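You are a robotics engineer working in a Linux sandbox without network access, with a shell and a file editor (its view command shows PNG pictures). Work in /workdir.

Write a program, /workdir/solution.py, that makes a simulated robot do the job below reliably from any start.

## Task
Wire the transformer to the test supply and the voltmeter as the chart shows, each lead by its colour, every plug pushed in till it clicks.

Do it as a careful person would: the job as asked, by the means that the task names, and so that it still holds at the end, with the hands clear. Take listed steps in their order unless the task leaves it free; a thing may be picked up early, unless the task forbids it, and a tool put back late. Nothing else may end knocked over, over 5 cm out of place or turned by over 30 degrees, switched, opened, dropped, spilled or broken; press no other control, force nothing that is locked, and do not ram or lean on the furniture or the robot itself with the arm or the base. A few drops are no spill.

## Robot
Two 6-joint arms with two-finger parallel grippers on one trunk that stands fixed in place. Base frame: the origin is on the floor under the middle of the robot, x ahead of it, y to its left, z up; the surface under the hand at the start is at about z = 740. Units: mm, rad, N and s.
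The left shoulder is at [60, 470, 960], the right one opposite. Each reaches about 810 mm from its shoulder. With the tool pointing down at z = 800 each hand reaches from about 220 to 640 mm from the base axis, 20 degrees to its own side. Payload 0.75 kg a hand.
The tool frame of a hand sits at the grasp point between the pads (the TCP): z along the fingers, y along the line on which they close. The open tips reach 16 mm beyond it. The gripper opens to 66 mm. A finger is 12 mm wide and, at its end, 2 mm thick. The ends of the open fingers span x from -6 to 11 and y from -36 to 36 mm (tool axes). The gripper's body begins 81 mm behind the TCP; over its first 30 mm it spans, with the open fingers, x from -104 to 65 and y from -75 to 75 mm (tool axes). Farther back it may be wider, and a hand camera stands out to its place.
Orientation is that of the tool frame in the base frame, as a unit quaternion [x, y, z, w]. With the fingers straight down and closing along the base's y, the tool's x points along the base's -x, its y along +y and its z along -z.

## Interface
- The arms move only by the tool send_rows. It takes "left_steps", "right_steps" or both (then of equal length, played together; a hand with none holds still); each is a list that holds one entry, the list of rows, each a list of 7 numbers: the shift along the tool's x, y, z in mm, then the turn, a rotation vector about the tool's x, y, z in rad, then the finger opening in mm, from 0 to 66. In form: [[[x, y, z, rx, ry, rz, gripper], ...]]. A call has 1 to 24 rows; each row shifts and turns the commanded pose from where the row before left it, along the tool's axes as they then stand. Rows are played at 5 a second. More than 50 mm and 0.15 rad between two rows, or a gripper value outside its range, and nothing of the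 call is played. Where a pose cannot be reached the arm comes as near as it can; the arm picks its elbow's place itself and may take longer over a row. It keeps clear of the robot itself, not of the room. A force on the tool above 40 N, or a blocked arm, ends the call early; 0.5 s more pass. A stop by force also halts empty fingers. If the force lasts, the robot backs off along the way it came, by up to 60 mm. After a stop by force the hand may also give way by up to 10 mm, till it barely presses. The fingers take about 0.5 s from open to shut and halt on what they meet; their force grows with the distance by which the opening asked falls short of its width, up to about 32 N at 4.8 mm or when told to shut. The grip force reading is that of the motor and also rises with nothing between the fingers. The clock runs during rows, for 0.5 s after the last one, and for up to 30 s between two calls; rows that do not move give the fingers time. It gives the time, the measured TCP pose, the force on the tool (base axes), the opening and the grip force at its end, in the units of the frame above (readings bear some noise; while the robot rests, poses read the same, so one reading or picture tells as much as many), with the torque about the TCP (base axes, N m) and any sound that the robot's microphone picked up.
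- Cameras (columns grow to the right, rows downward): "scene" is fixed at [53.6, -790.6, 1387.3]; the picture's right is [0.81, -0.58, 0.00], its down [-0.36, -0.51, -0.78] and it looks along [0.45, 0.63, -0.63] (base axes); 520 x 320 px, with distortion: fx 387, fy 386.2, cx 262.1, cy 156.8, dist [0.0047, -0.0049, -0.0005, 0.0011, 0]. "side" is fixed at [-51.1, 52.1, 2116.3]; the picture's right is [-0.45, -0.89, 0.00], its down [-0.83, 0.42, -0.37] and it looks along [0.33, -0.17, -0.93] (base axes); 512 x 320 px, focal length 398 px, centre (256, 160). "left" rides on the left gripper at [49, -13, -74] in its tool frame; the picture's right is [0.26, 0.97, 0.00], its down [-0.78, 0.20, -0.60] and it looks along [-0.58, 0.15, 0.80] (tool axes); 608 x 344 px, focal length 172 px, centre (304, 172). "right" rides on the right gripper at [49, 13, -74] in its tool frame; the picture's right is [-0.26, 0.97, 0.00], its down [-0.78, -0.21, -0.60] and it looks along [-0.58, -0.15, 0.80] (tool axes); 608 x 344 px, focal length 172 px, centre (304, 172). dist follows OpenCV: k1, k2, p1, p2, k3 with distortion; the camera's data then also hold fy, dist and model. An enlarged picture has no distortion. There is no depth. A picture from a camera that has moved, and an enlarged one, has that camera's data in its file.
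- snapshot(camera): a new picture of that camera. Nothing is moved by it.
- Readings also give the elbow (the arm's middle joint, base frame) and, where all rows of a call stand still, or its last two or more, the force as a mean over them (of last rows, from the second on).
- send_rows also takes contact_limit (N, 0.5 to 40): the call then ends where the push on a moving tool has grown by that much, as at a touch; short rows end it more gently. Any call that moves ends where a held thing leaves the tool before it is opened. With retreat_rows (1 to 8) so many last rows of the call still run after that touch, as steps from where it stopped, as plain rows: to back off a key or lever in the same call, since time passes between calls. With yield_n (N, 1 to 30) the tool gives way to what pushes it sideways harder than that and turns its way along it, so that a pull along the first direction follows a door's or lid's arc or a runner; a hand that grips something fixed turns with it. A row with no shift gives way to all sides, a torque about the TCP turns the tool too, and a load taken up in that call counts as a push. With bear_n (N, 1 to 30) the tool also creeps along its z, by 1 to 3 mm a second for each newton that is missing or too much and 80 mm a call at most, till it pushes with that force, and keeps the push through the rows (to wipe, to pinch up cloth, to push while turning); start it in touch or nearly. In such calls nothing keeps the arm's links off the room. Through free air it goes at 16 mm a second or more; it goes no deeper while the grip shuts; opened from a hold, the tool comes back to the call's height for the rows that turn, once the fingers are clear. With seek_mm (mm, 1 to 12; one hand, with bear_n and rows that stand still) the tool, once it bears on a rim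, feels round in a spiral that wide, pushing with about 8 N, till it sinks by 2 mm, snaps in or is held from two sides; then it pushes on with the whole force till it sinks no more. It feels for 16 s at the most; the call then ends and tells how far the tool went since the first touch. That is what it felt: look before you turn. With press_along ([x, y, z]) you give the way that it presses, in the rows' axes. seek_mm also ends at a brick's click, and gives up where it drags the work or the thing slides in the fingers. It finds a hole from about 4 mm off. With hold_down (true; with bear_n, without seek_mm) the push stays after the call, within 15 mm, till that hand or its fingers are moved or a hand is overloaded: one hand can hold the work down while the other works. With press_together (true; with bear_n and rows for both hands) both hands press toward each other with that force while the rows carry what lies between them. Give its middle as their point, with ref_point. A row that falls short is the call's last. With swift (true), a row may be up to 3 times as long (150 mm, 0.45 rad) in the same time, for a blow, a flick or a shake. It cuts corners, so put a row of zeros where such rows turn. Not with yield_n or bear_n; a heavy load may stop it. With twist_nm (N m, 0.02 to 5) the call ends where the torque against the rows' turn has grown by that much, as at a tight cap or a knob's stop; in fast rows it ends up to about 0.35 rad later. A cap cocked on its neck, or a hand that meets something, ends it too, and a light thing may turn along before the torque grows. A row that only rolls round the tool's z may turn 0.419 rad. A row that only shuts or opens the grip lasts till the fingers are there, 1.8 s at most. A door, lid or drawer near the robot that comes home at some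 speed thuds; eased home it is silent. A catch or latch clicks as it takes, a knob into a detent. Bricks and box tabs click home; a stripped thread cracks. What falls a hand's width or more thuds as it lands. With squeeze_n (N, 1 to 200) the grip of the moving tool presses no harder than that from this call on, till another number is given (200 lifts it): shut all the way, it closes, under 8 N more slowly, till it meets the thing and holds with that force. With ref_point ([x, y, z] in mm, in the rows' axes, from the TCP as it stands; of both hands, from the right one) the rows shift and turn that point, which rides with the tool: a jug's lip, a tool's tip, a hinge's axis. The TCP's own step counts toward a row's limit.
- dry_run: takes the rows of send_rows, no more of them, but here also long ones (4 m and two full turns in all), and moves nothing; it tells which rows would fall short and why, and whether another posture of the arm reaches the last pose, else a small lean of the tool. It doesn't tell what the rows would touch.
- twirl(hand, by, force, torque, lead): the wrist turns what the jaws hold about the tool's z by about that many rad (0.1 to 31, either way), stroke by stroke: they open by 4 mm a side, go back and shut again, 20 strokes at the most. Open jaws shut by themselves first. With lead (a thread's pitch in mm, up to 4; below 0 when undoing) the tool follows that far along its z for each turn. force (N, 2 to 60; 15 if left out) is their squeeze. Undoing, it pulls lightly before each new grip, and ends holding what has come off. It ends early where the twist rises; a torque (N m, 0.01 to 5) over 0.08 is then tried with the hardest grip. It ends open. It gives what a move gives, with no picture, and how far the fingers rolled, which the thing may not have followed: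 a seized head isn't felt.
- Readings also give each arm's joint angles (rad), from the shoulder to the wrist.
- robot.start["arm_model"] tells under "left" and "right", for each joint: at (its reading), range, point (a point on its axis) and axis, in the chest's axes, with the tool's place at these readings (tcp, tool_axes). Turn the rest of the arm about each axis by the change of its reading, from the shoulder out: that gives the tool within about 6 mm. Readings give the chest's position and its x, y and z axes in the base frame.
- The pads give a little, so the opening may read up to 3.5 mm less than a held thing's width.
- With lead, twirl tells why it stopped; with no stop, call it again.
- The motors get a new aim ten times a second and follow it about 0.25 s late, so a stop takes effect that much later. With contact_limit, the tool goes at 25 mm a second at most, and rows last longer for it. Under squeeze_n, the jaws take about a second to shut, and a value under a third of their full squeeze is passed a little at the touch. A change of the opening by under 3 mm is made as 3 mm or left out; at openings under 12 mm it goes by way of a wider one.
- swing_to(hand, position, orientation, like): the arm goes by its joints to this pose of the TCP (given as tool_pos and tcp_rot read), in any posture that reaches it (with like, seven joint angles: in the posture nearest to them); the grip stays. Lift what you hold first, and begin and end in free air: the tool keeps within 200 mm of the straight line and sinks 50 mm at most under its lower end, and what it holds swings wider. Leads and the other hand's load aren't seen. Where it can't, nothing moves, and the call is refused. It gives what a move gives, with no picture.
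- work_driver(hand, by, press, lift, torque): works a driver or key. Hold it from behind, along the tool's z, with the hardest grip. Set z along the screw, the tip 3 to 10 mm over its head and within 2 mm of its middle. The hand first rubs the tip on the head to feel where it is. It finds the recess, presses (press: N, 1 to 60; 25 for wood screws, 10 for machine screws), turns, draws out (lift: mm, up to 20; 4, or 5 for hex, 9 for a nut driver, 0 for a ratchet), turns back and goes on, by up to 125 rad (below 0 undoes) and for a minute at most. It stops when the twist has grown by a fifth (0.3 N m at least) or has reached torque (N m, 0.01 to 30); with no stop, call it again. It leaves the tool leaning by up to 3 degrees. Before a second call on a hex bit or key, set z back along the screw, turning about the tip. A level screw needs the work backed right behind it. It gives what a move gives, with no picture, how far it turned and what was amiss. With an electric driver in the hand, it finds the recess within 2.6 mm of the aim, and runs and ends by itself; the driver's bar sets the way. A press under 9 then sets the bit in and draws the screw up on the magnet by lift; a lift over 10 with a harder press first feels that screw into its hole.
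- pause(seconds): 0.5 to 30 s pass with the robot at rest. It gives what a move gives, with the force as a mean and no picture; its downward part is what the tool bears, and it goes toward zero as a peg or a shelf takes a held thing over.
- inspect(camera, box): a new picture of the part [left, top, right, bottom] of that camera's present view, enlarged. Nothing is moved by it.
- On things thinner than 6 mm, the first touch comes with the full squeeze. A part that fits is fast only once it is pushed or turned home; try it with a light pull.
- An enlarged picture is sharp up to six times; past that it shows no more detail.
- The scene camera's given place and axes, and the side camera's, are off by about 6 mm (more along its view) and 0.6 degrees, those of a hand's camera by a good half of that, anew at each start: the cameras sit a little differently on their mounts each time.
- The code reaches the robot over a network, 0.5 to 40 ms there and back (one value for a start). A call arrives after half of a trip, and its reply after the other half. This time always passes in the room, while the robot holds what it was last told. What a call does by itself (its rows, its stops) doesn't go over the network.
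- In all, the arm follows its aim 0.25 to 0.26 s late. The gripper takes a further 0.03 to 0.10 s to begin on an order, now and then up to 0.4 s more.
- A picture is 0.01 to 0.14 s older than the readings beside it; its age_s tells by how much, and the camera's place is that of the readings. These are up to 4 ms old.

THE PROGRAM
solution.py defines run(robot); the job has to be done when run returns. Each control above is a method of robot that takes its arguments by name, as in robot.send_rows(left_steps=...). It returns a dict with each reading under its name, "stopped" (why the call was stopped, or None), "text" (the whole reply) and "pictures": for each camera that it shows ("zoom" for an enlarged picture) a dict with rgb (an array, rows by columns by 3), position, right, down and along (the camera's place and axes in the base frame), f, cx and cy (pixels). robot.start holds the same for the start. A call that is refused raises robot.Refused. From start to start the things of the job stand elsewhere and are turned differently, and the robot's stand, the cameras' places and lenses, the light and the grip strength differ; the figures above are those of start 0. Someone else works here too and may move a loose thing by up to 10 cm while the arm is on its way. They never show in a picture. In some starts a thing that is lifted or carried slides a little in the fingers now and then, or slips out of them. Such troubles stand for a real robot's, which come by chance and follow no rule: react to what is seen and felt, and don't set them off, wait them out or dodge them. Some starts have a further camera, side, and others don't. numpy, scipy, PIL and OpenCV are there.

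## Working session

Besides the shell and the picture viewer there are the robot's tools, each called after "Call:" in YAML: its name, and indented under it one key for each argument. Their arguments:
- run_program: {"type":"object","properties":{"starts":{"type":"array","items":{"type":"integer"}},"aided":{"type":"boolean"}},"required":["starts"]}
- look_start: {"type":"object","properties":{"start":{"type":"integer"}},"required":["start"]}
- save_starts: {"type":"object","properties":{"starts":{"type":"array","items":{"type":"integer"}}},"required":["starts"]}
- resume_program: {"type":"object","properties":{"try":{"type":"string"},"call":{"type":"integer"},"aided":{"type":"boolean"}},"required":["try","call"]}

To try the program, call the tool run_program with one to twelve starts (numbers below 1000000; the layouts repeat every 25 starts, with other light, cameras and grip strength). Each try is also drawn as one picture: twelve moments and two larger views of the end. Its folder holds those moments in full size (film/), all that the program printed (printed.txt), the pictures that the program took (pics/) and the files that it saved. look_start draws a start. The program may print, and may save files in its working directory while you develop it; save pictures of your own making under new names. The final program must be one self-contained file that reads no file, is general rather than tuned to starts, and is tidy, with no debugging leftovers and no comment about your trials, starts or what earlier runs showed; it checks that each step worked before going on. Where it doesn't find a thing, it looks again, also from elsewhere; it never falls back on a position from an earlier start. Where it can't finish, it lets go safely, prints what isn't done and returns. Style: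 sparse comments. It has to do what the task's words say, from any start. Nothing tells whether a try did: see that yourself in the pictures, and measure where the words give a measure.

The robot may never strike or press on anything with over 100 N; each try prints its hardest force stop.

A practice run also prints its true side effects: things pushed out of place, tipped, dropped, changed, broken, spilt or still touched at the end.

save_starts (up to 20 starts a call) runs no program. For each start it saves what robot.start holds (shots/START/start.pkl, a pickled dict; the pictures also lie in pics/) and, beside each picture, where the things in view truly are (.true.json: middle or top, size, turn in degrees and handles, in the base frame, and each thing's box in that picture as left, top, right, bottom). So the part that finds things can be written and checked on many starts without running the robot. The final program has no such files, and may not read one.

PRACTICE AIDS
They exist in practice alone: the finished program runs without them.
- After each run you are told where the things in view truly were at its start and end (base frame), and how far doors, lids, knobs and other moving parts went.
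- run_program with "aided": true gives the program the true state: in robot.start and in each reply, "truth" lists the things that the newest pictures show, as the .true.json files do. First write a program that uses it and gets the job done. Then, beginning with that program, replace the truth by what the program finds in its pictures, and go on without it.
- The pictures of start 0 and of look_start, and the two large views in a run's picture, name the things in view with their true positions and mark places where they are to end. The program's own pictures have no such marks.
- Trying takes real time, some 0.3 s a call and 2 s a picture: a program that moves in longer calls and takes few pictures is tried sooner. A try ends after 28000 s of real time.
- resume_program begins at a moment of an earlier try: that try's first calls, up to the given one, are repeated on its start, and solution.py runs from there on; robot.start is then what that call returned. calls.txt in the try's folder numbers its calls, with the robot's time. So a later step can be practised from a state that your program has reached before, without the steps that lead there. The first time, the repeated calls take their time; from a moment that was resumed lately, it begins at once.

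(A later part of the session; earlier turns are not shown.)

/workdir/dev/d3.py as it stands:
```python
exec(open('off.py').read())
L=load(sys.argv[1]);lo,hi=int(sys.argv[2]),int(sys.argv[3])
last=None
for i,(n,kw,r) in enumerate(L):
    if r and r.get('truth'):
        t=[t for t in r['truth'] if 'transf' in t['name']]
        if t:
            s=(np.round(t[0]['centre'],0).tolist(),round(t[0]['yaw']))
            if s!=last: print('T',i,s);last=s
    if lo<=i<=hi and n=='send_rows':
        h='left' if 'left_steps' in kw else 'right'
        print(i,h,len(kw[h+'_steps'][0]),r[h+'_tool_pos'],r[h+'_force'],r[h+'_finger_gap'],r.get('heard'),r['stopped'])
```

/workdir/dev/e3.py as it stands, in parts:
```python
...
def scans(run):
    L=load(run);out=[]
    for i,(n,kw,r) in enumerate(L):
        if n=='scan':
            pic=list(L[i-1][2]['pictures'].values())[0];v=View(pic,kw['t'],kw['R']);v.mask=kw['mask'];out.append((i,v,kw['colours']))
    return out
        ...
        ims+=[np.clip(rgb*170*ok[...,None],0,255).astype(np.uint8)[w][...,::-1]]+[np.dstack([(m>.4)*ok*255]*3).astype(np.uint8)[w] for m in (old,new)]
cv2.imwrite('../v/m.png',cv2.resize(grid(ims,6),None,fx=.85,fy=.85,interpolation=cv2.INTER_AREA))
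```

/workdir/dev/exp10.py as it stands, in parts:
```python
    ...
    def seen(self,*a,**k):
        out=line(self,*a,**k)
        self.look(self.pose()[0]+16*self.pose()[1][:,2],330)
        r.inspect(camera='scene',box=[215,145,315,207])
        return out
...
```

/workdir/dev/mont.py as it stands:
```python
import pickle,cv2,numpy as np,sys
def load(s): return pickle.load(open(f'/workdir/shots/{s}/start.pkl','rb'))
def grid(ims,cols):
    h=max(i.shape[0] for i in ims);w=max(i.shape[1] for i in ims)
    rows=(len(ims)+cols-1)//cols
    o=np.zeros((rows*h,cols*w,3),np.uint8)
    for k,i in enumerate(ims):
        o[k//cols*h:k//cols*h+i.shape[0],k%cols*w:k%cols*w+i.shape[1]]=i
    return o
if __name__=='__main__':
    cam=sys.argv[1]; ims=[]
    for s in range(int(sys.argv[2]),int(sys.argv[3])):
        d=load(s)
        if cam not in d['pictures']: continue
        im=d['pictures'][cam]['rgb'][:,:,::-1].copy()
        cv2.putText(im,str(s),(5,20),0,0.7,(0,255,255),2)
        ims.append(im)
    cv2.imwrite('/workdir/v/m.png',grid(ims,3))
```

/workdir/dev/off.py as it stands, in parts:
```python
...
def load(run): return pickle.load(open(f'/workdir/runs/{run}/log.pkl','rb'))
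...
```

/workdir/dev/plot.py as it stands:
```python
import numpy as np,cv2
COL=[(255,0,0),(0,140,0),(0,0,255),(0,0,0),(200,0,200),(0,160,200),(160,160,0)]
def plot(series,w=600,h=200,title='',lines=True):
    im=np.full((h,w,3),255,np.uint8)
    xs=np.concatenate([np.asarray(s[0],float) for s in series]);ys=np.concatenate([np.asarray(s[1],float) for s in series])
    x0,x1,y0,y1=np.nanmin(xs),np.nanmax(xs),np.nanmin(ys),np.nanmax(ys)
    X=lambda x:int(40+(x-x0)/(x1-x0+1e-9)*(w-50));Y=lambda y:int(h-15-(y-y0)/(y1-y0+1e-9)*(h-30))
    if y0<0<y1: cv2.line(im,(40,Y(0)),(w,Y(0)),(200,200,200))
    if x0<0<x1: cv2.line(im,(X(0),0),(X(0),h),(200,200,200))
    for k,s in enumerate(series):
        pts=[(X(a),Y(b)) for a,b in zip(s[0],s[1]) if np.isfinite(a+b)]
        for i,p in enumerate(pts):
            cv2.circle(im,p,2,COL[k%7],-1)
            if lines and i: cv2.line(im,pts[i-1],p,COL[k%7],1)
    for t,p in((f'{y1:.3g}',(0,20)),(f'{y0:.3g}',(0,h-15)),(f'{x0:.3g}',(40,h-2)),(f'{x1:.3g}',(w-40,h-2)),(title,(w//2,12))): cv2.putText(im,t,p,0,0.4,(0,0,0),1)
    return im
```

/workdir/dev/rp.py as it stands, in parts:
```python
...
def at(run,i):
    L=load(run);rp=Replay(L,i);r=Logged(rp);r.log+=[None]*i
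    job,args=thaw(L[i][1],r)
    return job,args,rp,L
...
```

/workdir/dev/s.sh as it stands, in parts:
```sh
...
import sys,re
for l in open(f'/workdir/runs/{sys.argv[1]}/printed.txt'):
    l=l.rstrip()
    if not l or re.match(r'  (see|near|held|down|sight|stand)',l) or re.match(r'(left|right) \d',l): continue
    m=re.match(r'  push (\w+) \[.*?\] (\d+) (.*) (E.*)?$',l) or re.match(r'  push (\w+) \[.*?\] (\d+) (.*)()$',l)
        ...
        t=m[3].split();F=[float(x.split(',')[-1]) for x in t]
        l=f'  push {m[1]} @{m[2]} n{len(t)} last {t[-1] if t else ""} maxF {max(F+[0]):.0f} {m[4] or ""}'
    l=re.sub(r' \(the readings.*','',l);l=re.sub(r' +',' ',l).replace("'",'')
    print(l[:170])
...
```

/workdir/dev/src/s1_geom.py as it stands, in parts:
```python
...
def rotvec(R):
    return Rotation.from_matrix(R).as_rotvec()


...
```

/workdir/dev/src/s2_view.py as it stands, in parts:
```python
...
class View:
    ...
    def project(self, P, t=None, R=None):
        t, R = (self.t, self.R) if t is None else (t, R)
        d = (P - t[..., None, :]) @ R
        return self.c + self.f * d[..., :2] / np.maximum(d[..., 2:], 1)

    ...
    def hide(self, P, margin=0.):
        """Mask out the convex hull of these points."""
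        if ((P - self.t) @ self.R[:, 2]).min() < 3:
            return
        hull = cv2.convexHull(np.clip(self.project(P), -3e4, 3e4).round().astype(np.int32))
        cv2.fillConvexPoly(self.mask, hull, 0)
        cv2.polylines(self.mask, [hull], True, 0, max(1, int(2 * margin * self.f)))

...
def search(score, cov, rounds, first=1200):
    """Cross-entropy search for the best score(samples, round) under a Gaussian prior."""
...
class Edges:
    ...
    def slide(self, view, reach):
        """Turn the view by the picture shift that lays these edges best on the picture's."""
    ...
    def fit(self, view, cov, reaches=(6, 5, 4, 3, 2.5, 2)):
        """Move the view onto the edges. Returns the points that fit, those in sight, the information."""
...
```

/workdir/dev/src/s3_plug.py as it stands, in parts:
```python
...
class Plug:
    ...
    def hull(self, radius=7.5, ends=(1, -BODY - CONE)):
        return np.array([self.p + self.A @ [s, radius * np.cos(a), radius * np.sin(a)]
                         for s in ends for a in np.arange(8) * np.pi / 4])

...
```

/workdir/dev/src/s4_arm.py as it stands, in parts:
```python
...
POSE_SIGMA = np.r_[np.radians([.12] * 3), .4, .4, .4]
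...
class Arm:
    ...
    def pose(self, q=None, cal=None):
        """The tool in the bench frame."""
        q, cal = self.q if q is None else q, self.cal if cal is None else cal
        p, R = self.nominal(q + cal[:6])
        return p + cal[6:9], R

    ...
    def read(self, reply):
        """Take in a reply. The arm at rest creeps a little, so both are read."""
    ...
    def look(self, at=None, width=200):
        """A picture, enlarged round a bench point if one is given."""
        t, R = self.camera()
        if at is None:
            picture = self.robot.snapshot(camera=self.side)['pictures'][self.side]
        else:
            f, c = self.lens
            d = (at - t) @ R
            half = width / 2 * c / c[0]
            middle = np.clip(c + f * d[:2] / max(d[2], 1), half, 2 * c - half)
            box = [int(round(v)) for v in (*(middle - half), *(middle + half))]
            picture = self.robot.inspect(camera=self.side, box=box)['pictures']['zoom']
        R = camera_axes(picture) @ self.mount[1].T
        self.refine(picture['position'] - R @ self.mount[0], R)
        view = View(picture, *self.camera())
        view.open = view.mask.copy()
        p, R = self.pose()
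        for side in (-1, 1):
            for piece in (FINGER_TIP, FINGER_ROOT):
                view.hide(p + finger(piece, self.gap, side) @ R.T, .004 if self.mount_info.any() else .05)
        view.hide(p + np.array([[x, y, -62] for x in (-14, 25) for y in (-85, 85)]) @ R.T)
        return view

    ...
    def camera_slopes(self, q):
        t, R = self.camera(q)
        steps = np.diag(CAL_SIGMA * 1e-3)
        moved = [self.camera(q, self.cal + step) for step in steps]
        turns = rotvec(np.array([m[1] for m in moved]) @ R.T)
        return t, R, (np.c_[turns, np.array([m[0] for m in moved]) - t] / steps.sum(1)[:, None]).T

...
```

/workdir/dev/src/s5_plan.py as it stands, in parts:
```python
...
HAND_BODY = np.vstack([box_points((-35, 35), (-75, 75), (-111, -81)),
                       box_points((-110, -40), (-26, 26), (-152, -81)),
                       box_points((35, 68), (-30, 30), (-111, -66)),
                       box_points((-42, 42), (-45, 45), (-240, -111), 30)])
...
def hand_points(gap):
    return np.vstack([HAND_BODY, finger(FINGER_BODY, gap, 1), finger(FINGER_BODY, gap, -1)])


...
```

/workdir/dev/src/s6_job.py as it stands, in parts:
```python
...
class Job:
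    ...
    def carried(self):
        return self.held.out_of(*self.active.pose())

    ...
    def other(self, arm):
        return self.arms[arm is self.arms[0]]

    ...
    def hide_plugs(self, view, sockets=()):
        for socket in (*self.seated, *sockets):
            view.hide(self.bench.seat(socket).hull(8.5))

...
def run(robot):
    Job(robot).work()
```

```bash
cd /workdir/dev; ls ../runs/027_start25; cat > t.sh <<'P'
#!/bin/bash
# t.sh run...: only what is unusual
for r in "$@"; do echo "== $r"; python - $r <<'Q'
import sys,re
prev='';ns=[];Fs=[];ds=[]
for l in open(f'/workdir/runs/{sys.argv[1]}/printed.txt'):
    l=l.rstrip()
    if not l or re.match(r'(left|right) \d',l): continue
    m=re.match(r'  push (\w+) \[.*?\] (\d+) (.*?) ?(E.*)?$',l)
    if m:
        t=m[3].split();F=[float(x.split(',')[-1]) for x in t];ns.append(len(t));Fs.append(int(max(F+[0])));d=float(t[-1].split(':')[1].split(',')[0]) if t else 0;ds.append(d)
        if m[1]=='True' and len(t)<36 and 11<d<15: continue
        l=f'  push {m[1]} @{m[2]} n{len(t)} last {t[-1] if t else ""} maxF {max(F+[0]):.0f} {m[4] or ""}'
    elif re.match(r'  (see|near|held|down)',l) or re.match(r'  sight \w+ True',l) or re.match(r'  transformer \d',l): continue
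    elif l.startswith('  stand'):
        m=re.search(r'\[ *(\S+)',l)
        if m and 'None' not in l and abs(float(m[1]))<2.2: continue
    elif re.match(r'(brown|blue|green|red|black) ',l): prev=l;continue
    if prev: print(re.sub(r' +',' ',prev).replace("'",'')[:150]);prev=''
    l=re.sub(r' \(the readings.*','',l);l=re.sub(r' +',' ',l).replace("'",'')
    print(l[:170])
print(' n',*ns,'F',*Fs)
Q
done
P
chmod +x t.sh; ./t.sh 027_start{25,32,33,40,44,46}
```

```text
calls.txt
film
film.png
log.pkl
pics
printed.txt
solution.py
== 027_start25
brown [-114. 199. 8.] -18 c0.2 -> supply L (left, 30, 0) t 51.2 82
 sight right False 56 57 [0. 0. 0.]
setback: the plug does not lie in the fingers as it should
 at 106
 transformer at [-0.14 0.2 0. ] 0.0
blue [-117. 350. 7.] 59 c0.0 -> primary 0 None t 365.9 554
 relocate 8.5 left 15 0 True -18 [-119.24 345.66 7.26] 59 -> [-130. 200. 6.47] 563
blue [-129. 278. 7.] 54 c0.0 -> primary 0 None t 401.7 589
 relocate 6.9 left 15 0 True -18 [-131.95 273.59 6.62] 54 -> [-130. 140. 6.47] 598
blue [-123. 237. 7.] 29 c0.2 -> primary 0 (right, 35, 16) t 436.4 624
 relocate 10.5 left 0 0 True -89.3 [-190.64 201.12 7.52] 40 -> [-130. 140. 6.47] 633
black [-214. -212. 6.] 38 c0.0 -> voltmeter COM None t 631.0 914
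 go room -63 need 14 [-0.02 -0.17 2.47 -2.91 -0.65 -0.49]
 SHORT 917 time: 635.3
left_tool_pos: [288.9, 399.0, 998.3]
left_tcp_rot: [0.983, 0.084, 0.164, -0.015]
left_force: [6.6, -5.3, -1.0]
left_moment: [-0.1, -0.24, -0.05]
left_finger_gap: 65.9
left_grasp_force: 0.0
left_joint angles: [0.464, -0.565, 0.0, 2.33, -0.22, 1.115, -2.438]
left_elbow: [-39.0, 518.9, 1245
 go room -63 need -50 [-0.02 -0.17 2.47 -2.91 -0.65 -0.49]
 SHORT 918 time: 636.2
left_tool_pos: [288.8, 399.1, 998.2]
left_tcp_rot: [0.983, 0.084, 0.164, -0.015]
left_force: [7.0, -4.2, -0.1]
left_moment: [-0.05, -0.27, -0.02]
left_finger_gap: 65.9
left_grasp_force: 0.1
left_joint angles: [0.464, -0.565, 0.0, 2.332, -0.22, 1.115, -2.438]
left_elbow: [-39.0, 518.9, 12
 go room -63 need -51 [-0.02 -0.17 2.47 -2.91 -0.65 -0.49]
 SHORT 919 time: 637.0
left_tool_pos: [288.7, 399.1, 998.2]
left_tcp_rot: [0.983, 0.084, 0.164, -0.016]
left_force: [6.7, -3.6, 0.6]
left_moment: [-0.06, -0.25, -0.02]
left_finger_gap: 65.9
left_grasp_force: 0.1
left_joint angles: [0.464, -0.565, 0.0, 2.332, -0.22, 1.115, -2.438]
left_elbow: [-39.0, 518.9, 124
 go room -11 need 14 [ 1.22 0.08 2.27 -0.67 0.77 -1.31]
 relocate 3.4 right 0 -20 True -8 [-209.82 -209.03 6.39] 38 -> [ -75. -300. 6.47] 926
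black [-144. -270. 6.] 59 c0.0 -> voltmeter COM (right, 30, 0) t 672.9 957
 sight right False 62 62 [0. 0. 0.]
black [-115. -280. 8.] -84 c0.0 -> secondary 0 (right, 25, 0) t 728.5 1041
 sight right False 39 39 [0. 0. 0.]
 sight right False 54 54 [0. 0. 0.]
 sight left False 32 33 [0. 0. 0.]
done: all ten plugs clicked home
time 804.2 795.1
 n 24 25 18 14 14 18 20 20 20 18 F 27 31 25 26 23 26 23 21 23 23
== 027_start32
green [-50. -55. 6.] -28 c0.0 -> supply earth None t 104.3 163
 relocate 2.6 right 30 0 True -18 [-53.92 -52.83 6.14] -28 -> [-100. 40. 6.47] 172
blue [-161. 258. 7.] -7 c0.0 -> supply N (left, 20, 0) t 306.8 453
 sight left False 67 73 [0. 0. 0.]
black [ -29. -348. 6.] -30 c0.0 -> secondary 0 (right, 30, 0) t 587.4 909
 sight left False 144 342 [0. 0. 0.]
setback: the plug does not lie in the fingers as it should
 at 933
 transformer at [ 1.77 -0.28 0. ] -0.2
black [-145. -95. 8.] 65 c0.7 -> secondary 0 (right, 30, 8) t 630.9 950
 sight right False 41 45 [0. 0. 0.]
 sight right False 49 53 [0. 0. 0.]
 stand primary 0 [-2.6 -0.3 -0.1] 1.00 0.55 E[ 0.2 -0.9 -1.1] y-1 p0/2 1045
 sight left False 20 32 [0. 0. 0.]
done: all ten plugs clicked home
time 708.3 700.3
 n 19 19 19 21 19 35 13 21 20 21 F 32 24 22 32 23 34 18 29 23 25
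== 027_start33
brown [-148. 89. 7.] -24 c0.0 -> supply L (left, 25, 0) t 107.2 169
 STOP 180 stopped in row 1 (left hand): the force on the tool passed its limit at 40 N
setback: the fingers shut to 2.4 mm, not on the brown lead
 at 181
black [ -63. -283. 6.] -17 c0.0 -> secondary 0 (right, 30, 0) t 579.3 935
 sight right False 37 37 [0. 0. 0.]
 sight left False 67 68 [0. 0. 0.]
 sight left False 22 38 [0. 0. 0.]
done: all ten plugs clicked home
time 673.0 659.6
 n 20 14 25 25 28 23 29 21 21 32 F 28 18 28 33 34 28 35 19 23 38
== 027_start40
green [-93. 34. 7.] 35 c0.0 -> transformer earth (left, 30, 0) t 272.6 431
setback: what the fingers hold does not look like the green plug
 at 445
green [-97. 31. 7.] 34 c0.0 -> transformer earth (left, 30, -8) t 293.9 462
 relocate 2.8 left 15 0 True -49.3 [-127.53 11.72 6.48] 24 -> [-130. 0. 6.47] 471
black [-161. -221. 6.] 23 c0.0 -> voltmeter COM (right, 25, 0) t 437.6 679
 sight right False 64 64 [0. 0. 0.]
red [ -69. -164. 8.] -8 c1.0 -> voltmeter V (right, 30, 0) t 598.3 932
 sight right False 47 47 [0. 0. 0.]
 sight left False 55 56 [0. 0. 0.]
done: all ten plugs clicked home
time 679.0 667.2
 n 18 18 18 20 20 24 18 17 24 32 F 21 27 26 27 28 27 29 28 29 33
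== 027_start44
green [-92. 10. 7.] 26 c0.2 -> transformer earth None t 386.0 645
 relocate 3.1 right 15 0 True -18 [-96.7 7.54 6.65] 26 -> [-130. 20. 6.47] 655
green [-140. 22. 8.] 21 c1.0 -> transformer earth (left, 25, -24) t 427.0 684
 push True @755 n18 last 13:11.0,-1.0,0.8,29 maxF 32 E[-2.5 -1.3 0.8] y1 p0/0
black [ -30. -335. 7.] -24 c0.0 -> secondary 0 (right, 30, 0) t 596.3 944
 sight right False 54 56 [0. 0. 0.]
 stand voltmeter COM None None None 1026
REOPEN voltmeter COM None
 sight right False 68 75 [0. 0. 0.]
 sight left False 49 51 [0. 0. 0.]
 sight right False 46 47 [0. 0. 0.]
 sight right False 57 60 [0. 0. 0.]
 sight right False 41 43 [0. 0. 0.]
 sight right False 55 56 [0. 0. 0.]
 sight left False 28 32 [0. 0. 0.]
done: all ten plugs clicked home
time 700.4 692.0
 n 21 22 23 22 23 27 18 20 23 20 F 26 36 25 32 28 32 32 22 22 25
== 027_start46
green [-57. -32. 8.] -20 c0.0 -> supply earth (left, 35, -16) t 231.4 351
 push True @439 n27 last 21:15.7,-1.5,0.3,18 maxF 22 E[ 2.2 -2.1 0.3] y-1 p-0/0
 transformer at [-0.36 -1.03 0. ] -0.1
blue [-121. 274. 8.] 9 c0.0 -> supply N (left, 30, 0) t 297.5 455
 sight left False 65 67 [0. 0. 0.]
black [-145. -323. 7.] -55 c0.0 -> secondary 0 (right, 30, 0) t 584.1 911
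 sight right False 44 44 [0. 0. 0.]
 sight right False 67 68 [0. 0. 0.]
 sight left False 44 44 [0. 0. 0.]
done: all ten plugs clicked home
time 656.8 648.7
 n 16 21 22 27 19 25 19 14 23 16 F 26 19 29 22 29 35 21 16 27 22
```

```bash
cd /workdir/dev; python d3.py 027_start33 170 184; grep -A4 "^brown \[-148" ../runs/027_start33/printed.txt | cut -c1-150;  grep -A5 "^green \[-93" ../runs/027_start40/printed.txt | cut -c1-150; cat > d9.py <<'P'
exec(open('off.py').read())
# usage: d9.py cols scale run:lo-hi ...
ims=[]
for a in sys.argv[3:]:
    run,rg=a.split(':');lo,hi=map(int,rg.split('-'));L=load(run)
    for i,(n,kw,r) in enumerate(L):
        if n in('inspect','snapshot') and lo<=i<=hi:
            im=list(r['pictures'].values())[0]['rgb'][::-1,::-1,::-1].copy()
            cv2.putText(im,f"{run[-2:]}:{i} {kw['camera']}",(5,20),0,.7,(0,0,255),2);ims.append(cv2.resize(im,(608,344)))
sc=float(sys.argv[2]);cv2.imwrite('../v/m.png',cv2.resize(grid(ims,int(sys.argv[1])),None,fx=sc,fy=sc,interpolation=cv2.INTER_AREA))
P
python d9.py 4 .65 027_start33:168-192 027_start40:425-450 027_start25:548-553 027_start25:583-590 027_start25:620-625
```

```text
T 0 ([587.0, 0.0, 792.0], -90)
172 left 3 [331.8, 106.4, 818.6] [-2.2, 1.6, 4.0] 0.0 None None
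173 left 5 [343.5, 98.1, 792.5] [-6.6, 10.7, 5.4] 0.0 None None
174 left 3 [349.7, 96.3, 775.2] [-7.2, 9.9, 5.4] 0.0 None None
175 left 3 [351.6, 95.5, 776.0] [-4.2, 5.9, 5.6] 26.1 None None
176 left 1 [350.5, 97.6, 773.8] [2.6, -3.7, 4.6] 26.1 None None
177 left 1 [353.1, 96.0, 765.5] [-6.9, 9.5, 5.7] 26.1 None None
178 left 1 [357.6, 93.2, 758.8] [-7.8, 10.0, 4.8] 26.1 None None
179 left 1 [359.0, 92.7, 757.9] [-5.7, 7.8, 5.8] 26.1 None None
180 left 3 [359.5, 91.6, 759.4] [-0.9, 1.9, 0.1] 2.4 None stopped in row 1 (left hand): the force on the tool passed its limit at 40 N (the readings are from after the stop); the commanded pose is now the measured one
181 left 3 [359.6, 92.0, 759.5] [-1.5, 3.5, 0.1] 26.4 None None
182 left 6 [334.9, 100.8, 828.8] [7.4, -10.8, -7.6] 26.4 None None
184 left 6 [323.3, 85.6, 875.8] [-4.8, 12.8, 0.5] 66.0 None None
brown [-148.   89.    7.] -24 c0.0 -> supply L ('left', 25, 0) t 107.2 169
  see brown [-147.6   88.6    7. ] -23 0.83 0.83 c0.0 E[-1.8 -0.8  1. ] y1 p4/0 171
  down 0 [ 0.9 -0.6  0.5] [-5.7  7.8  5.8]
  STOP 180 stopped in row 1 (left hand): the force on the tool passed its limit at 40 N (the readings are from after the stop); the commanded pose is 
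setback: the fingers shut to 2.4 mm, not on the brown lead
green [-93.  34.   7.] 35 c0.0 -> transformer earth ('left', 30, 0) t 272.6 431
  see green [-93.3  34.9   5.9] 35 0.97 0.57 c0.0 E[-2.5  0.3 -0.1] y1 p3/0 433
  down 0 [ 0.1 -0.3 -0.1] [ 2.6 -5.8  4.1]
  held [29.2  0.3 27.6] ax 30.3 0.3 0.68 0.46 E[-5.1 -1.9 -0.4] y0 p0/0 444
setback: what the fingers hold does not look like the green plug
  at 445
```

View /workdir/v/m.png

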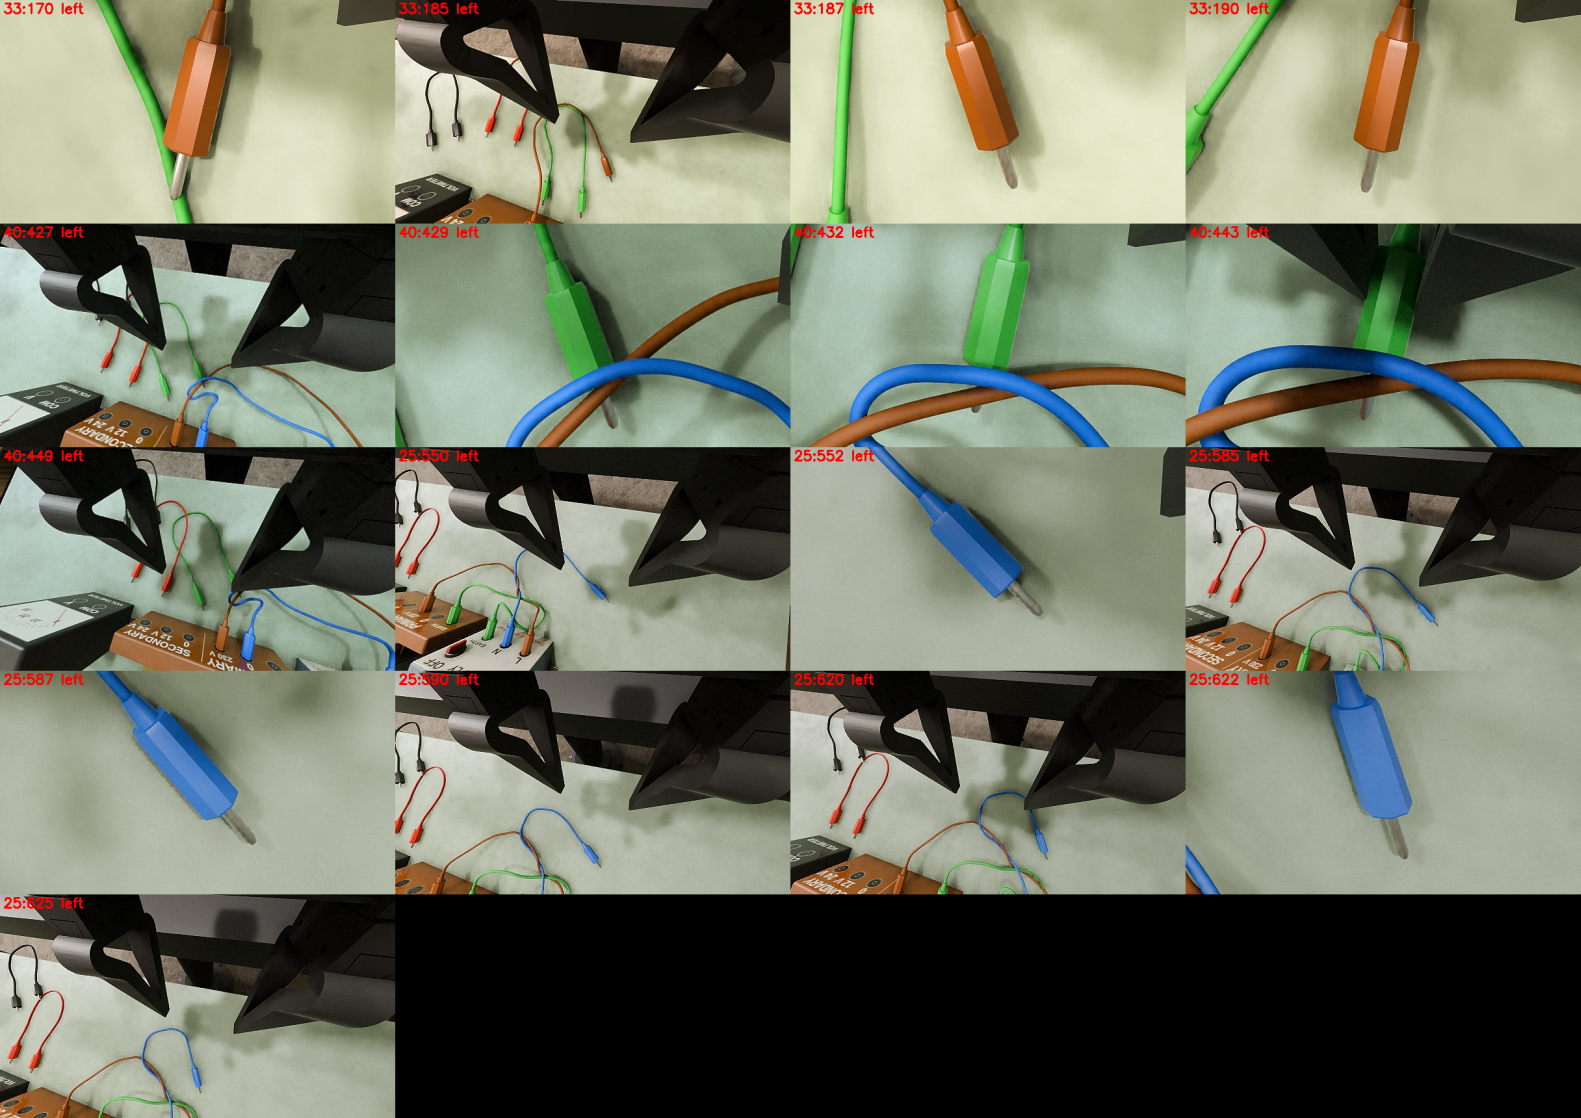

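```bash
cd /workdir/dev; grep -A16 "^blue \[" ../runs/027_start32/printed.txt | grep -v sight| cut -c1-900 | tail -22; grep "stand" ../runs/027_start32/printed.txt; python - <<'P'
exec(open('off.py').read())
L=load('027_start32');last=None
for i,(n,kw,r) in enumerate(L):
    if r and r.get('truth'):
        s=[(np.round(t['centre']).tolist(),t['tilt']) for t in r['truth'] if t['name']=='blue plug' and t['centre'][1]<30 and t['centre'][2]>770]+[(t['centre'],t['yaw']) for t in r['truth'] if 'transf' in t['name']]
        if s!=last and len(s)==2: print(i,s);last=s
    if r and r.get('heard'): print(i,r['heard'])
P
```

```text
  see blue [-161.9  257.9   10.4] -7 0.97 0.95 c0.0 E[-2.1 -0.6  4.4] y-0 p2/0 455
  down 0 [ 2.1 -0.4  0.8] [-2.   3.2  5.3]
  held [35.8  0.3 24.5] ax 20.1 0.2 0.84 0.77 E[-1.7 -1.5 -0.6] y-0 p-0/0 466
  held [36.5 -0.1 22.3] ax 16.0 -0.3 0.84 0.89 E[-1.4 -0.3 -0.1] y1 p4/0 470
  held [35.3 -0.1 24.2] ax 20.4 -0.4 0.54 0.96 E[-1.2 -0.3  0.1] y-1 p-4/4 475
  held [35.7  0.1 24.3] ax 20.4 0.0 0.78 0.88 E[-1.3 -0.3 -0.1] y-1 p-4/4 477
  held [35.4  0.1 23.8] ax 20.1 -0.0 0.60 0.73 E[-1.7 -0.6  0.2] y0 p0/0 482
  near [-3.1  0.2  0.8] [ 0.  -0.1]
  near [-0.9 -0.1 -0.4] [-0.1  0. ]
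  push True [-15.5   0.7   0.5] 525 0:0.5,0.5,0.1,15 0:1.4,0.2,-0.1,15 0:2.3,-0.3,-0.0,18 0:3.3,-0.3,0.3,10 0:3.3,-0.2,0.2,18 2:4.1,0.1,-0.0,17 2:4.1,0.2,0.1,20 4:4.4,-0.1,0.2,17 5:5.1,0.2,0.1,20 6:5.8,0.1,0.1,19 6:7.2,-0.3,-0.1,22 6:7.7,-0.2,0.1,23 7:8.0,-0.2,0.1,6 9:8.4,-0.1,0.1,9 10:8.6,-0.1,0.0,9 11:8.9,-0.6,0.3,9 13:9.6,-0.2,0.4,15 13:11.2,-0.2,0.7,15 13:12.7,-0.3,0.8,16 E[-1.8 -1.1 -0.3] y-1 p0/1
  see blue [-139.   323.4    6.5] 50 1.00 0.86 c0.0 E[-1.2 -1.3  0.5] y0 p-1/0 535
blue [-139.  323.    6.] 50 c0.0 -> primary 0 ('left', 30, 0) t 359.0 536
  see blue [-139.5  323.3    6.7] 50 0.99 0.94 c0.0 E[-1.6 -1.3  0.7] y0 p4/0 538
  down 0 [ 0.5 -0.6 -0.3] [-7.4  8.3  6.1]
  held [34.8 -0.4 29.8] ax 29.7 -0.9 0.84 0.85 E[-2.1 -1.3 -0.7] y-0 p0/0 549
  held [35.5 -0.7 28.6] ax 26.5 -1.3 0.85 0.95 E[-1.6 -0.2  0.2] y1 p3/1 553
  held [34.1 -0.6 30. ] ax 30.0 -1.3 0.54 0.91 E[-2.4 -0.9 -0.1] y-0 p-3/3 558
  held [34.6 -0.5 30.2] ax 30.0 -0.9 0.81 0.89 E[-2.2 -0.8 -0.3] y-0 p-3/3 560
  held [34.3 -0.5 29.6] ax 29.8 -0.9 0.49 0.81 E[-1.6 -0.2  0.3] y0 p0/0 565
  near [-0.8 -1.8  2.6] [-0.2  0.4]
  held [34.  -0.5 30. ] ax 30.0 -1.0 0.55 0.85 E[-2.2 -0.7  0.7] y1 p-0/0 570
  held [34.6 -0.5 30.3] ax 30.0 -0.8 0.83 0.91 E[-2.1 -0.5  0.6] y1 p-0/0 572
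  stand voltmeter V [-0.4 -0.7  0.1] 1.00 1.00 E[-1.6 -1.2  0.1] y0 p0/0 1036
  stand voltmeter COM [-0.6 -0.9 -0.2] 1.00 0.90 E[-1.8 -1.1 -0.3] y-0 p0/0 1037
  stand secondary 24 V [-0.9 -0.2 -0.2] 1.00 0.91 E[-0.6 -0.8 -0.2] y-0 p0/-1 1040
  stand secondary 0 [-0.5 -0.   0. ] 1.00 0.88 E[ 0.  -0.9  0. ] y-0 p0/0 1041
  stand primary 230 V [-1.2  0.   0.1] 1.00 0.56 E[-0.5 -0.8 -0.1] y1 p1/-1 1044
  stand primary 0 [-2.6 -0.3 -0.1] 1.00 0.55 E[ 0.2 -0.9 -1.1] y-1 p0/2 1045
  stand transformer earth [-1.4  0.4  0.5] 0.88 0.75 E[-0.6 -1.2  0.5] y-1 p0/-1 1046
  stand supply earth [-0.9 -0.5 -0.3] 1.00 0.88 E[-1.1 -0.3 -0.3] y-1 p-0/0 1050
  stand supply N [-0.6 -0.   0.1] 1.00 0.66 E[-1.8 -0.8  0.2] y-0 p-0/0 1051
  stand supply L [-1.1 -0.2 -0.2] 1.00 0.83 E[-1.3 -1.  -0.3] y-1 p1/-1 1052
150 snap
268 snap
352 snap
438 snap
523 snap
551 [([444.0, 6.0, 801.0], 89), ([587.0, -50.0, 792.0], -90.0)]
554 [([462.0, 6.0, 788.0], 87), ([587.0, -50.0, 792.0], -90.0)]
555 [([463.0, 6.0, 789.0], 87), ([587.0, -50.0, 792.0], -90.0)]
561 [([469.0, 4.0, 788.0], 90), ([587.0, -50.0, 792.0], -90.0)]
562 [([478.0, 6.0, 787.0], 90), ([587.0, -50.0, 792.0], -90.0)]
563 [([485.0, 6.0, 788.0], 90), ([587.0, -50.0, 792.0], -90.0)]
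566 [([491.0, 6.0, 788.0], 90), ([587.0, -50.0, 792.0], -90.0)]
567 [([494.0, 4.0, 790.0], 90), ([587.0, -50.0, 792.0], -90.0)]
568 [([469.0, 6.0, 784.0], 90), ([587.0, -50.0, 792.0], -90.0)]
573 [([470.0, 6.0, 788.0], 90), ([587.0, -50.0, 792.0], -90.0)]
574 [([478.0, 6.0, 789.0], 90), ([587.0, -50.0, 792.0], -90.0)]
575 [([485.0, 6.0, 788.0], 90), ([587.0, -50.0, 792.0], -90.0)]
578 [([489.0, 6.0, 786.0], 90), ([587.0, -50.0, 792.0], -90.0)]
579 [([492.0, 6.0, 789.0], 90), ([587.0, -50.0, 792.0], -90.0)]
581 [([492.0, 6.0, 787.0], 90), ([587.0, -50.0, 792.0], -90.0)]
583 [([494.0, 6.0, 788.0], 90), ([587.0, -50.0, 792.0], -90.0)]
585 [([495.0, 6.0, 788.0], 90), ([587.0, -50.0, 792.0], -90.0)]
587 [([496.0, 6.0, 788.0], 90), ([587.0, -50.0, 792.0], -90.0)]
591 [([497.0, 6.0, 788.0], 90), ([587.0, -50.0, 792.0], -90.0)]
595 [([498.0, 6.0, 788.0], 90), ([587.0, -50.0, 792.0], -90.0)]
601 [([500.0, 6.0, 788.0], 90), ([587.0, -50.0, 792.0], -90.0)]
603 [([501.0, 6.0, 788.0], 90), ([587.0, -50.0, 792.0], -90.0)]
607 [([502.0, 6.0, 788.0], 90), ([587.0, -50.0, 792.0], -90.0)]
611 [([503.0, 6.0, 788.0], 90), ([587.0, -50.0, 792.0], -90.0)]
623 [([504.0, 6.0, 788.0], 90), ([587.0, -50.0, 792.0], -90.0)]
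627 [([505.0, 6.0, 788.0], 90), ([587.0, -50.0, 792.0], -90.0)]
633 [([505.0, 6.0, 788.0], 89), ([587.0, -50.0, 792.0], -90.0)]
639 [([506.0, 6.0, 789.0], 89), ([587.0, -50.0, 792.0], -90.0)]
641 [([506.0, 6.0, 788.0], 89), ([587.0, -50.0, 792.0], -90.0)]
645 [([506.0, 6.0, 789.0], 89), ([587.0, -50.0, 792.0], -90.0)]
647 [([506.0, 6.0, 788.0], 89), ([587.0, -50.0, 792.0], -90.0)]
651 snap
655 [([506.0, 6.0, 789.0], 88), ([587.0, -50.0, 792.0], -90.0)]
724 snap
810 snap
896 snap
1026 snap
1030 [([505.0, 6.0, 789.0], 88), ([587.0, -50.0, 792.0], -90.0)]
```

View /workdir/runs/027_start32/film.png

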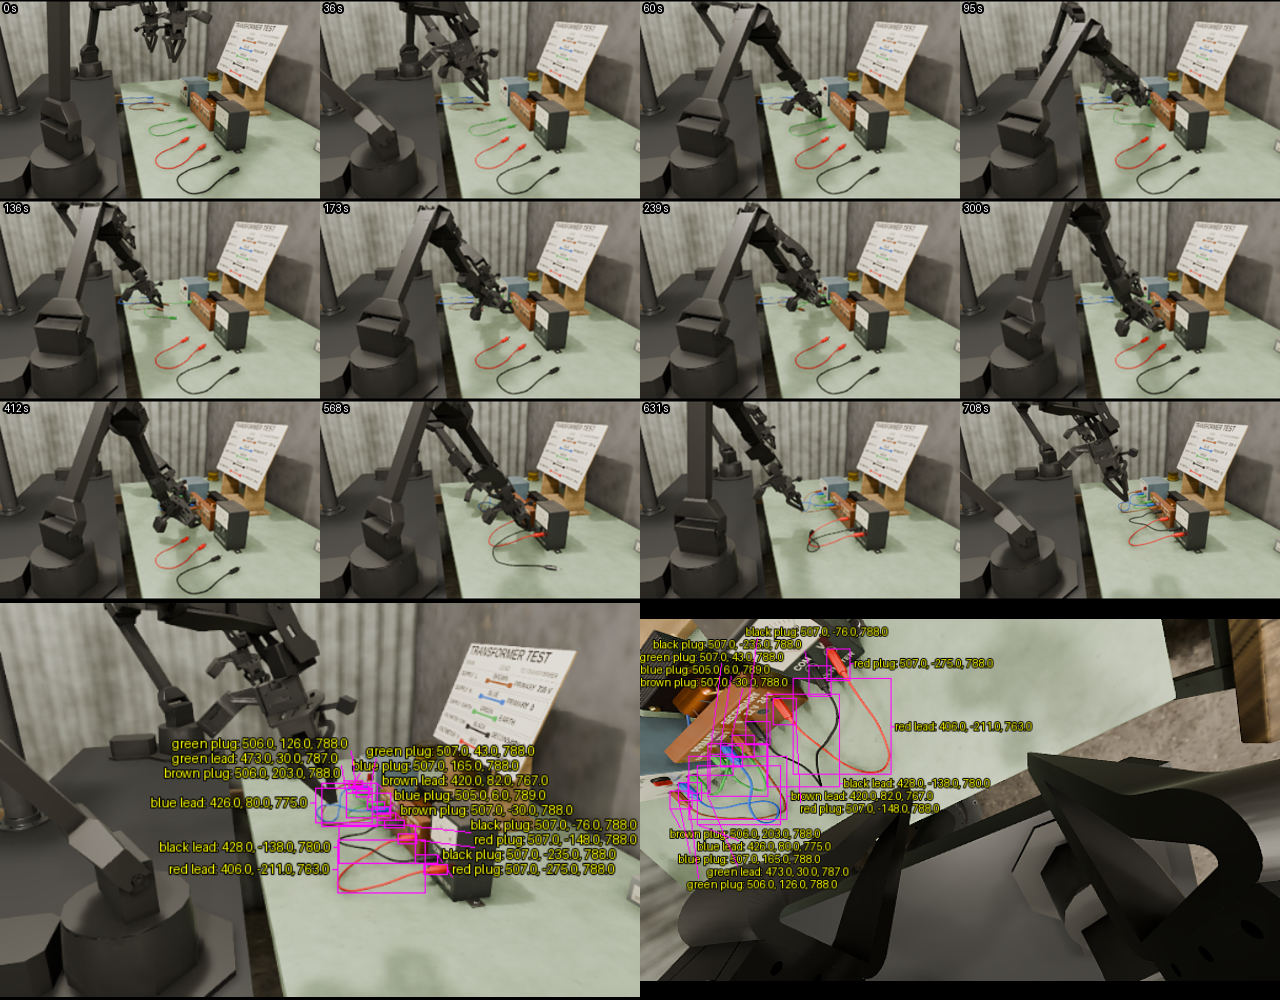

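```bash
cd /workdir/dev; python d9.py 3 .85 027_start32:548-578 027_start32:1042-1044 027_start32:930-933; grep "push" ../runs/027_start32/printed.txt | sed -n 6p
```

```text
  push True [-20.8 -14.3  -6.8] 653 0:0.0,-0.3,0.3,15 0:1.3,0.3,0.7,19 0:2.0,0.0,0.4,22 1:2.3,-0.2,-0.0,24 2:2.9,-0.3,0.2,9 3:3.4,-0.1,0.5,12 4:3.7,-0.2,0.5,20 5:3.8,-0.3,0.4,21 6:4.5,-0.6,0.1,26 7:5.8,-0.2,0.3,22 7:7.2,-0.4,0.2,27 7:7.7,-0.5,0.2,27 8:8.5,-0.1,0.0,9 8:8.8,-0.4,-0.1,11 9:9.0,-0.3,-0.2,9 11:9.0,-0.4,-0.1,10 12:9.2,-0.5,-0.2,12 14:9.6,-0.4,-0.0,13 15:9.6,-0.4,0.1,15 16:9.6,-0.5,0.1,23 18:10.5,-0.3,-0.0,13 18:10.9,-0.6,-0.3,19 19:11.5,-0.3,-0.1,17 20:11.5,-0.4,-0.1,18 21:11.8,-0.3,-0.2,20 23:12.1,-0.2,0.1,21 24:12.1,-0.3,0.1,22 26:12.2,-0.3,0.2,34 27:12.5,-0.5,0.4,21 28:13.3,-0.7,0.6,30 29:13.3,-0.9,0.5,32 30:13.7,-0.6,0.5,25 31:13.7,-0.8,0.1,29 33:13.9,-0.8,0.0,27 34:13.9,-0.9,0.0,26 E[ 0.4 -1.4  0. ] y-1 p0/1
```

View /workdir/v/m.png

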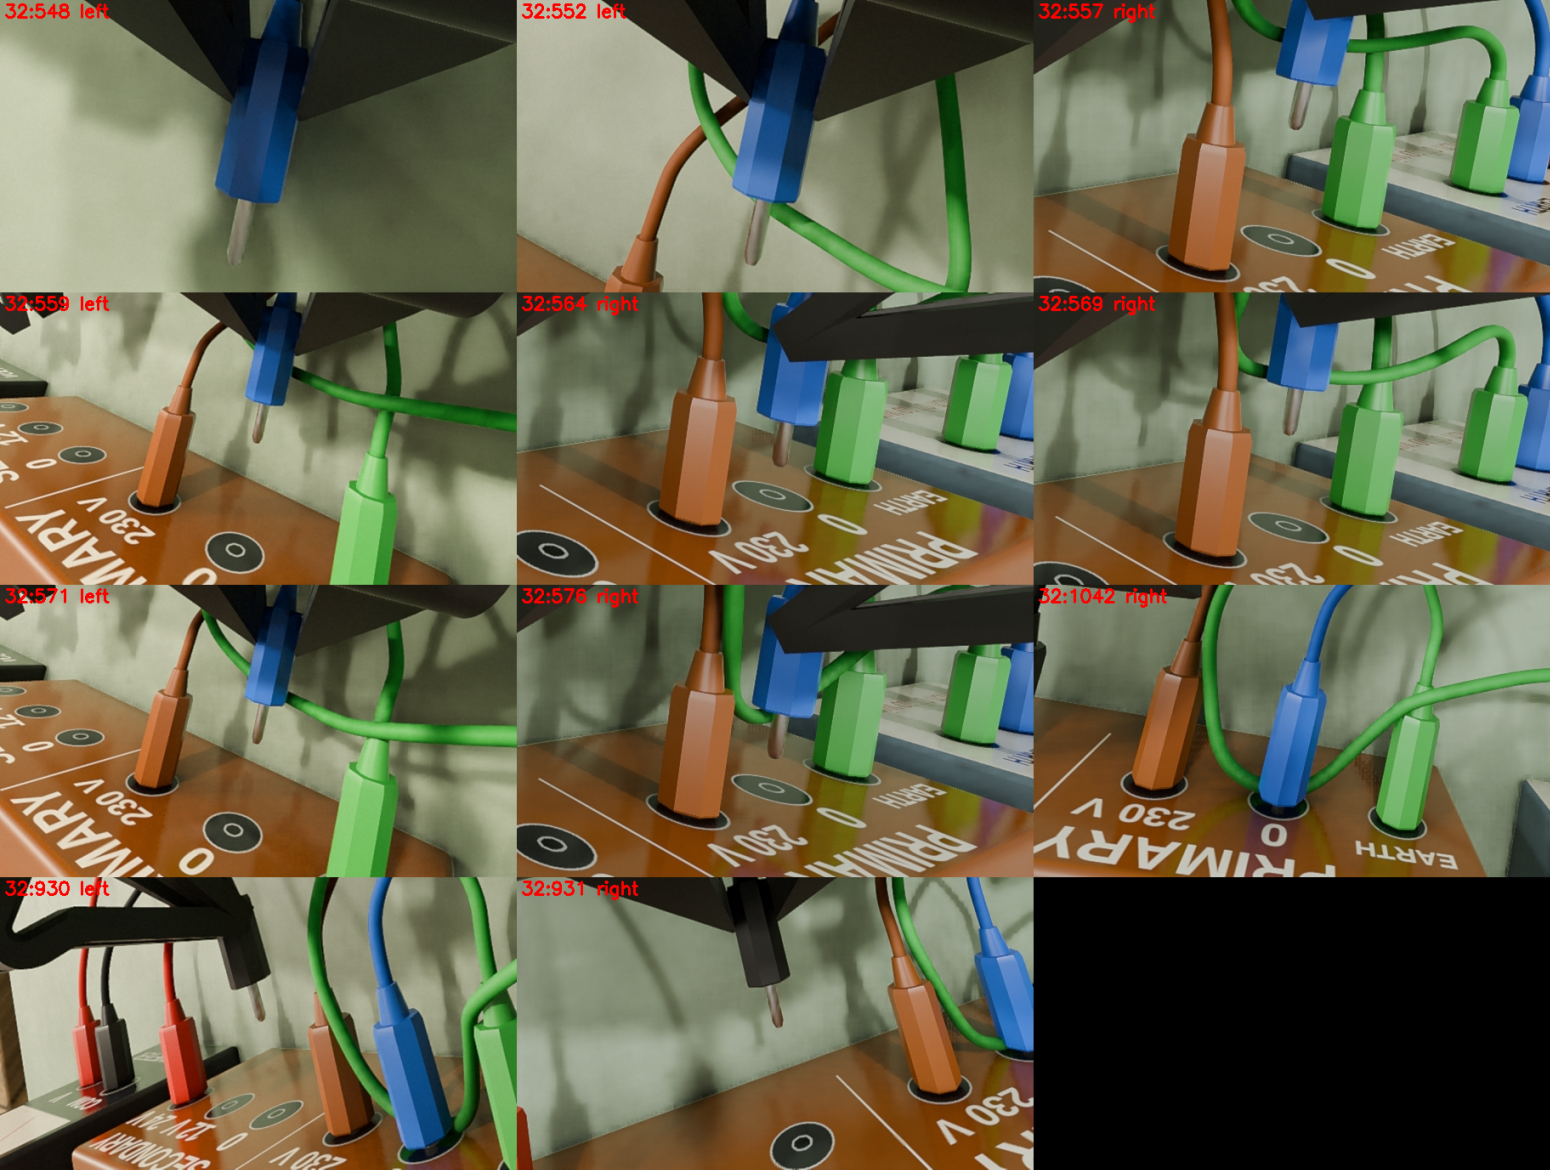

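```bash
cd /workdir/dev; python - <<'P'
exec(open('rp.py').read())
L=load('027_start32');i=[i for i,(n,kw,r) in enumerate(L) if n=='check' and i<931][-1]
job,args,rp,L=at('027_start32',i)
seat=job.bench.seat(args[0]);arm=job.other(job.active)
view=arm.look(.5*(job.carried().at(-9)+seat.p),140)
job.hide_plugs(view);p,R=job.active.pose();view.hide(job.carried().hull(9));view.hide(p+hand_points(20)[len(HAND_BODY):]@R.T);view.hide(p+HAND_BODY@R.T)
t,R,J=arm.camera_slopes(arm.q);cov=2*J@arm.cov@J.T+np.diag(4*POSE_SIGMA**2)
doubt=np.sqrt(np.trace(cov[:3,:3])+np.trace(cov[3:,3:])/(t[0]**2+t[2]**2));print(doubt,view.f,arm.q,t)
e=job.bench.edges
def ov(ok=None):
    im=view.rgb[...,::-1].astype(np.uint8).copy();im[view.mask==0]//=2
    for k,u in enumerate(view.project(e.P)): cv2.circle(im,tuple(map(int,u)),1,(255,255,0) if ok is None or ok[k] else (255,0,255),-1)
    return im
ims=[ov()]
e.slide(view,1.5*doubt*view.f);ok,seen,H=e.fit(view,cov,(4,3,2));print(ok.sum(),seen.sum(),view.t-t,np.degrees(rotvec(view.R@R.T)));ims.append(ov(ok))
cv2.imwrite('../v/m.png',cv2.resize(grid(ims,2),None,fx=1.3,fy=1.3))
import collections
for run in ['027_start25','027_start32','027_start33','027_start40','027_start44','027_start46']:
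    L=load(run);Q=np.array([[r[h+'_joint angles'][4] for h in('left','right')] for n,kw,r in L if r and 'left_joint angles' in r]);print(run,abs(Q).max(0),(abs(Q)>1.8).sum(0))
P
```

```text
0.011218486187293103 745.9 [-0.64  0.53  2.02  0.58 -0.43  2.03] [-75.16 211.35 158.81]
144 342 [-0.05 -0.16 -1.54] [-0.29  0.5  -0.57]
027_start25 [2.47 2.91] [34  4]
027_start32 [2.85 2.74] [51 98]
027_start33 [2.22 2.48] [ 11 100]
027_start40 [1.59 2.34] [ 0 77]
027_start44 [1.79 2.52] [ 0 36]
027_start46 [2.37 2.48] [26 71]
```

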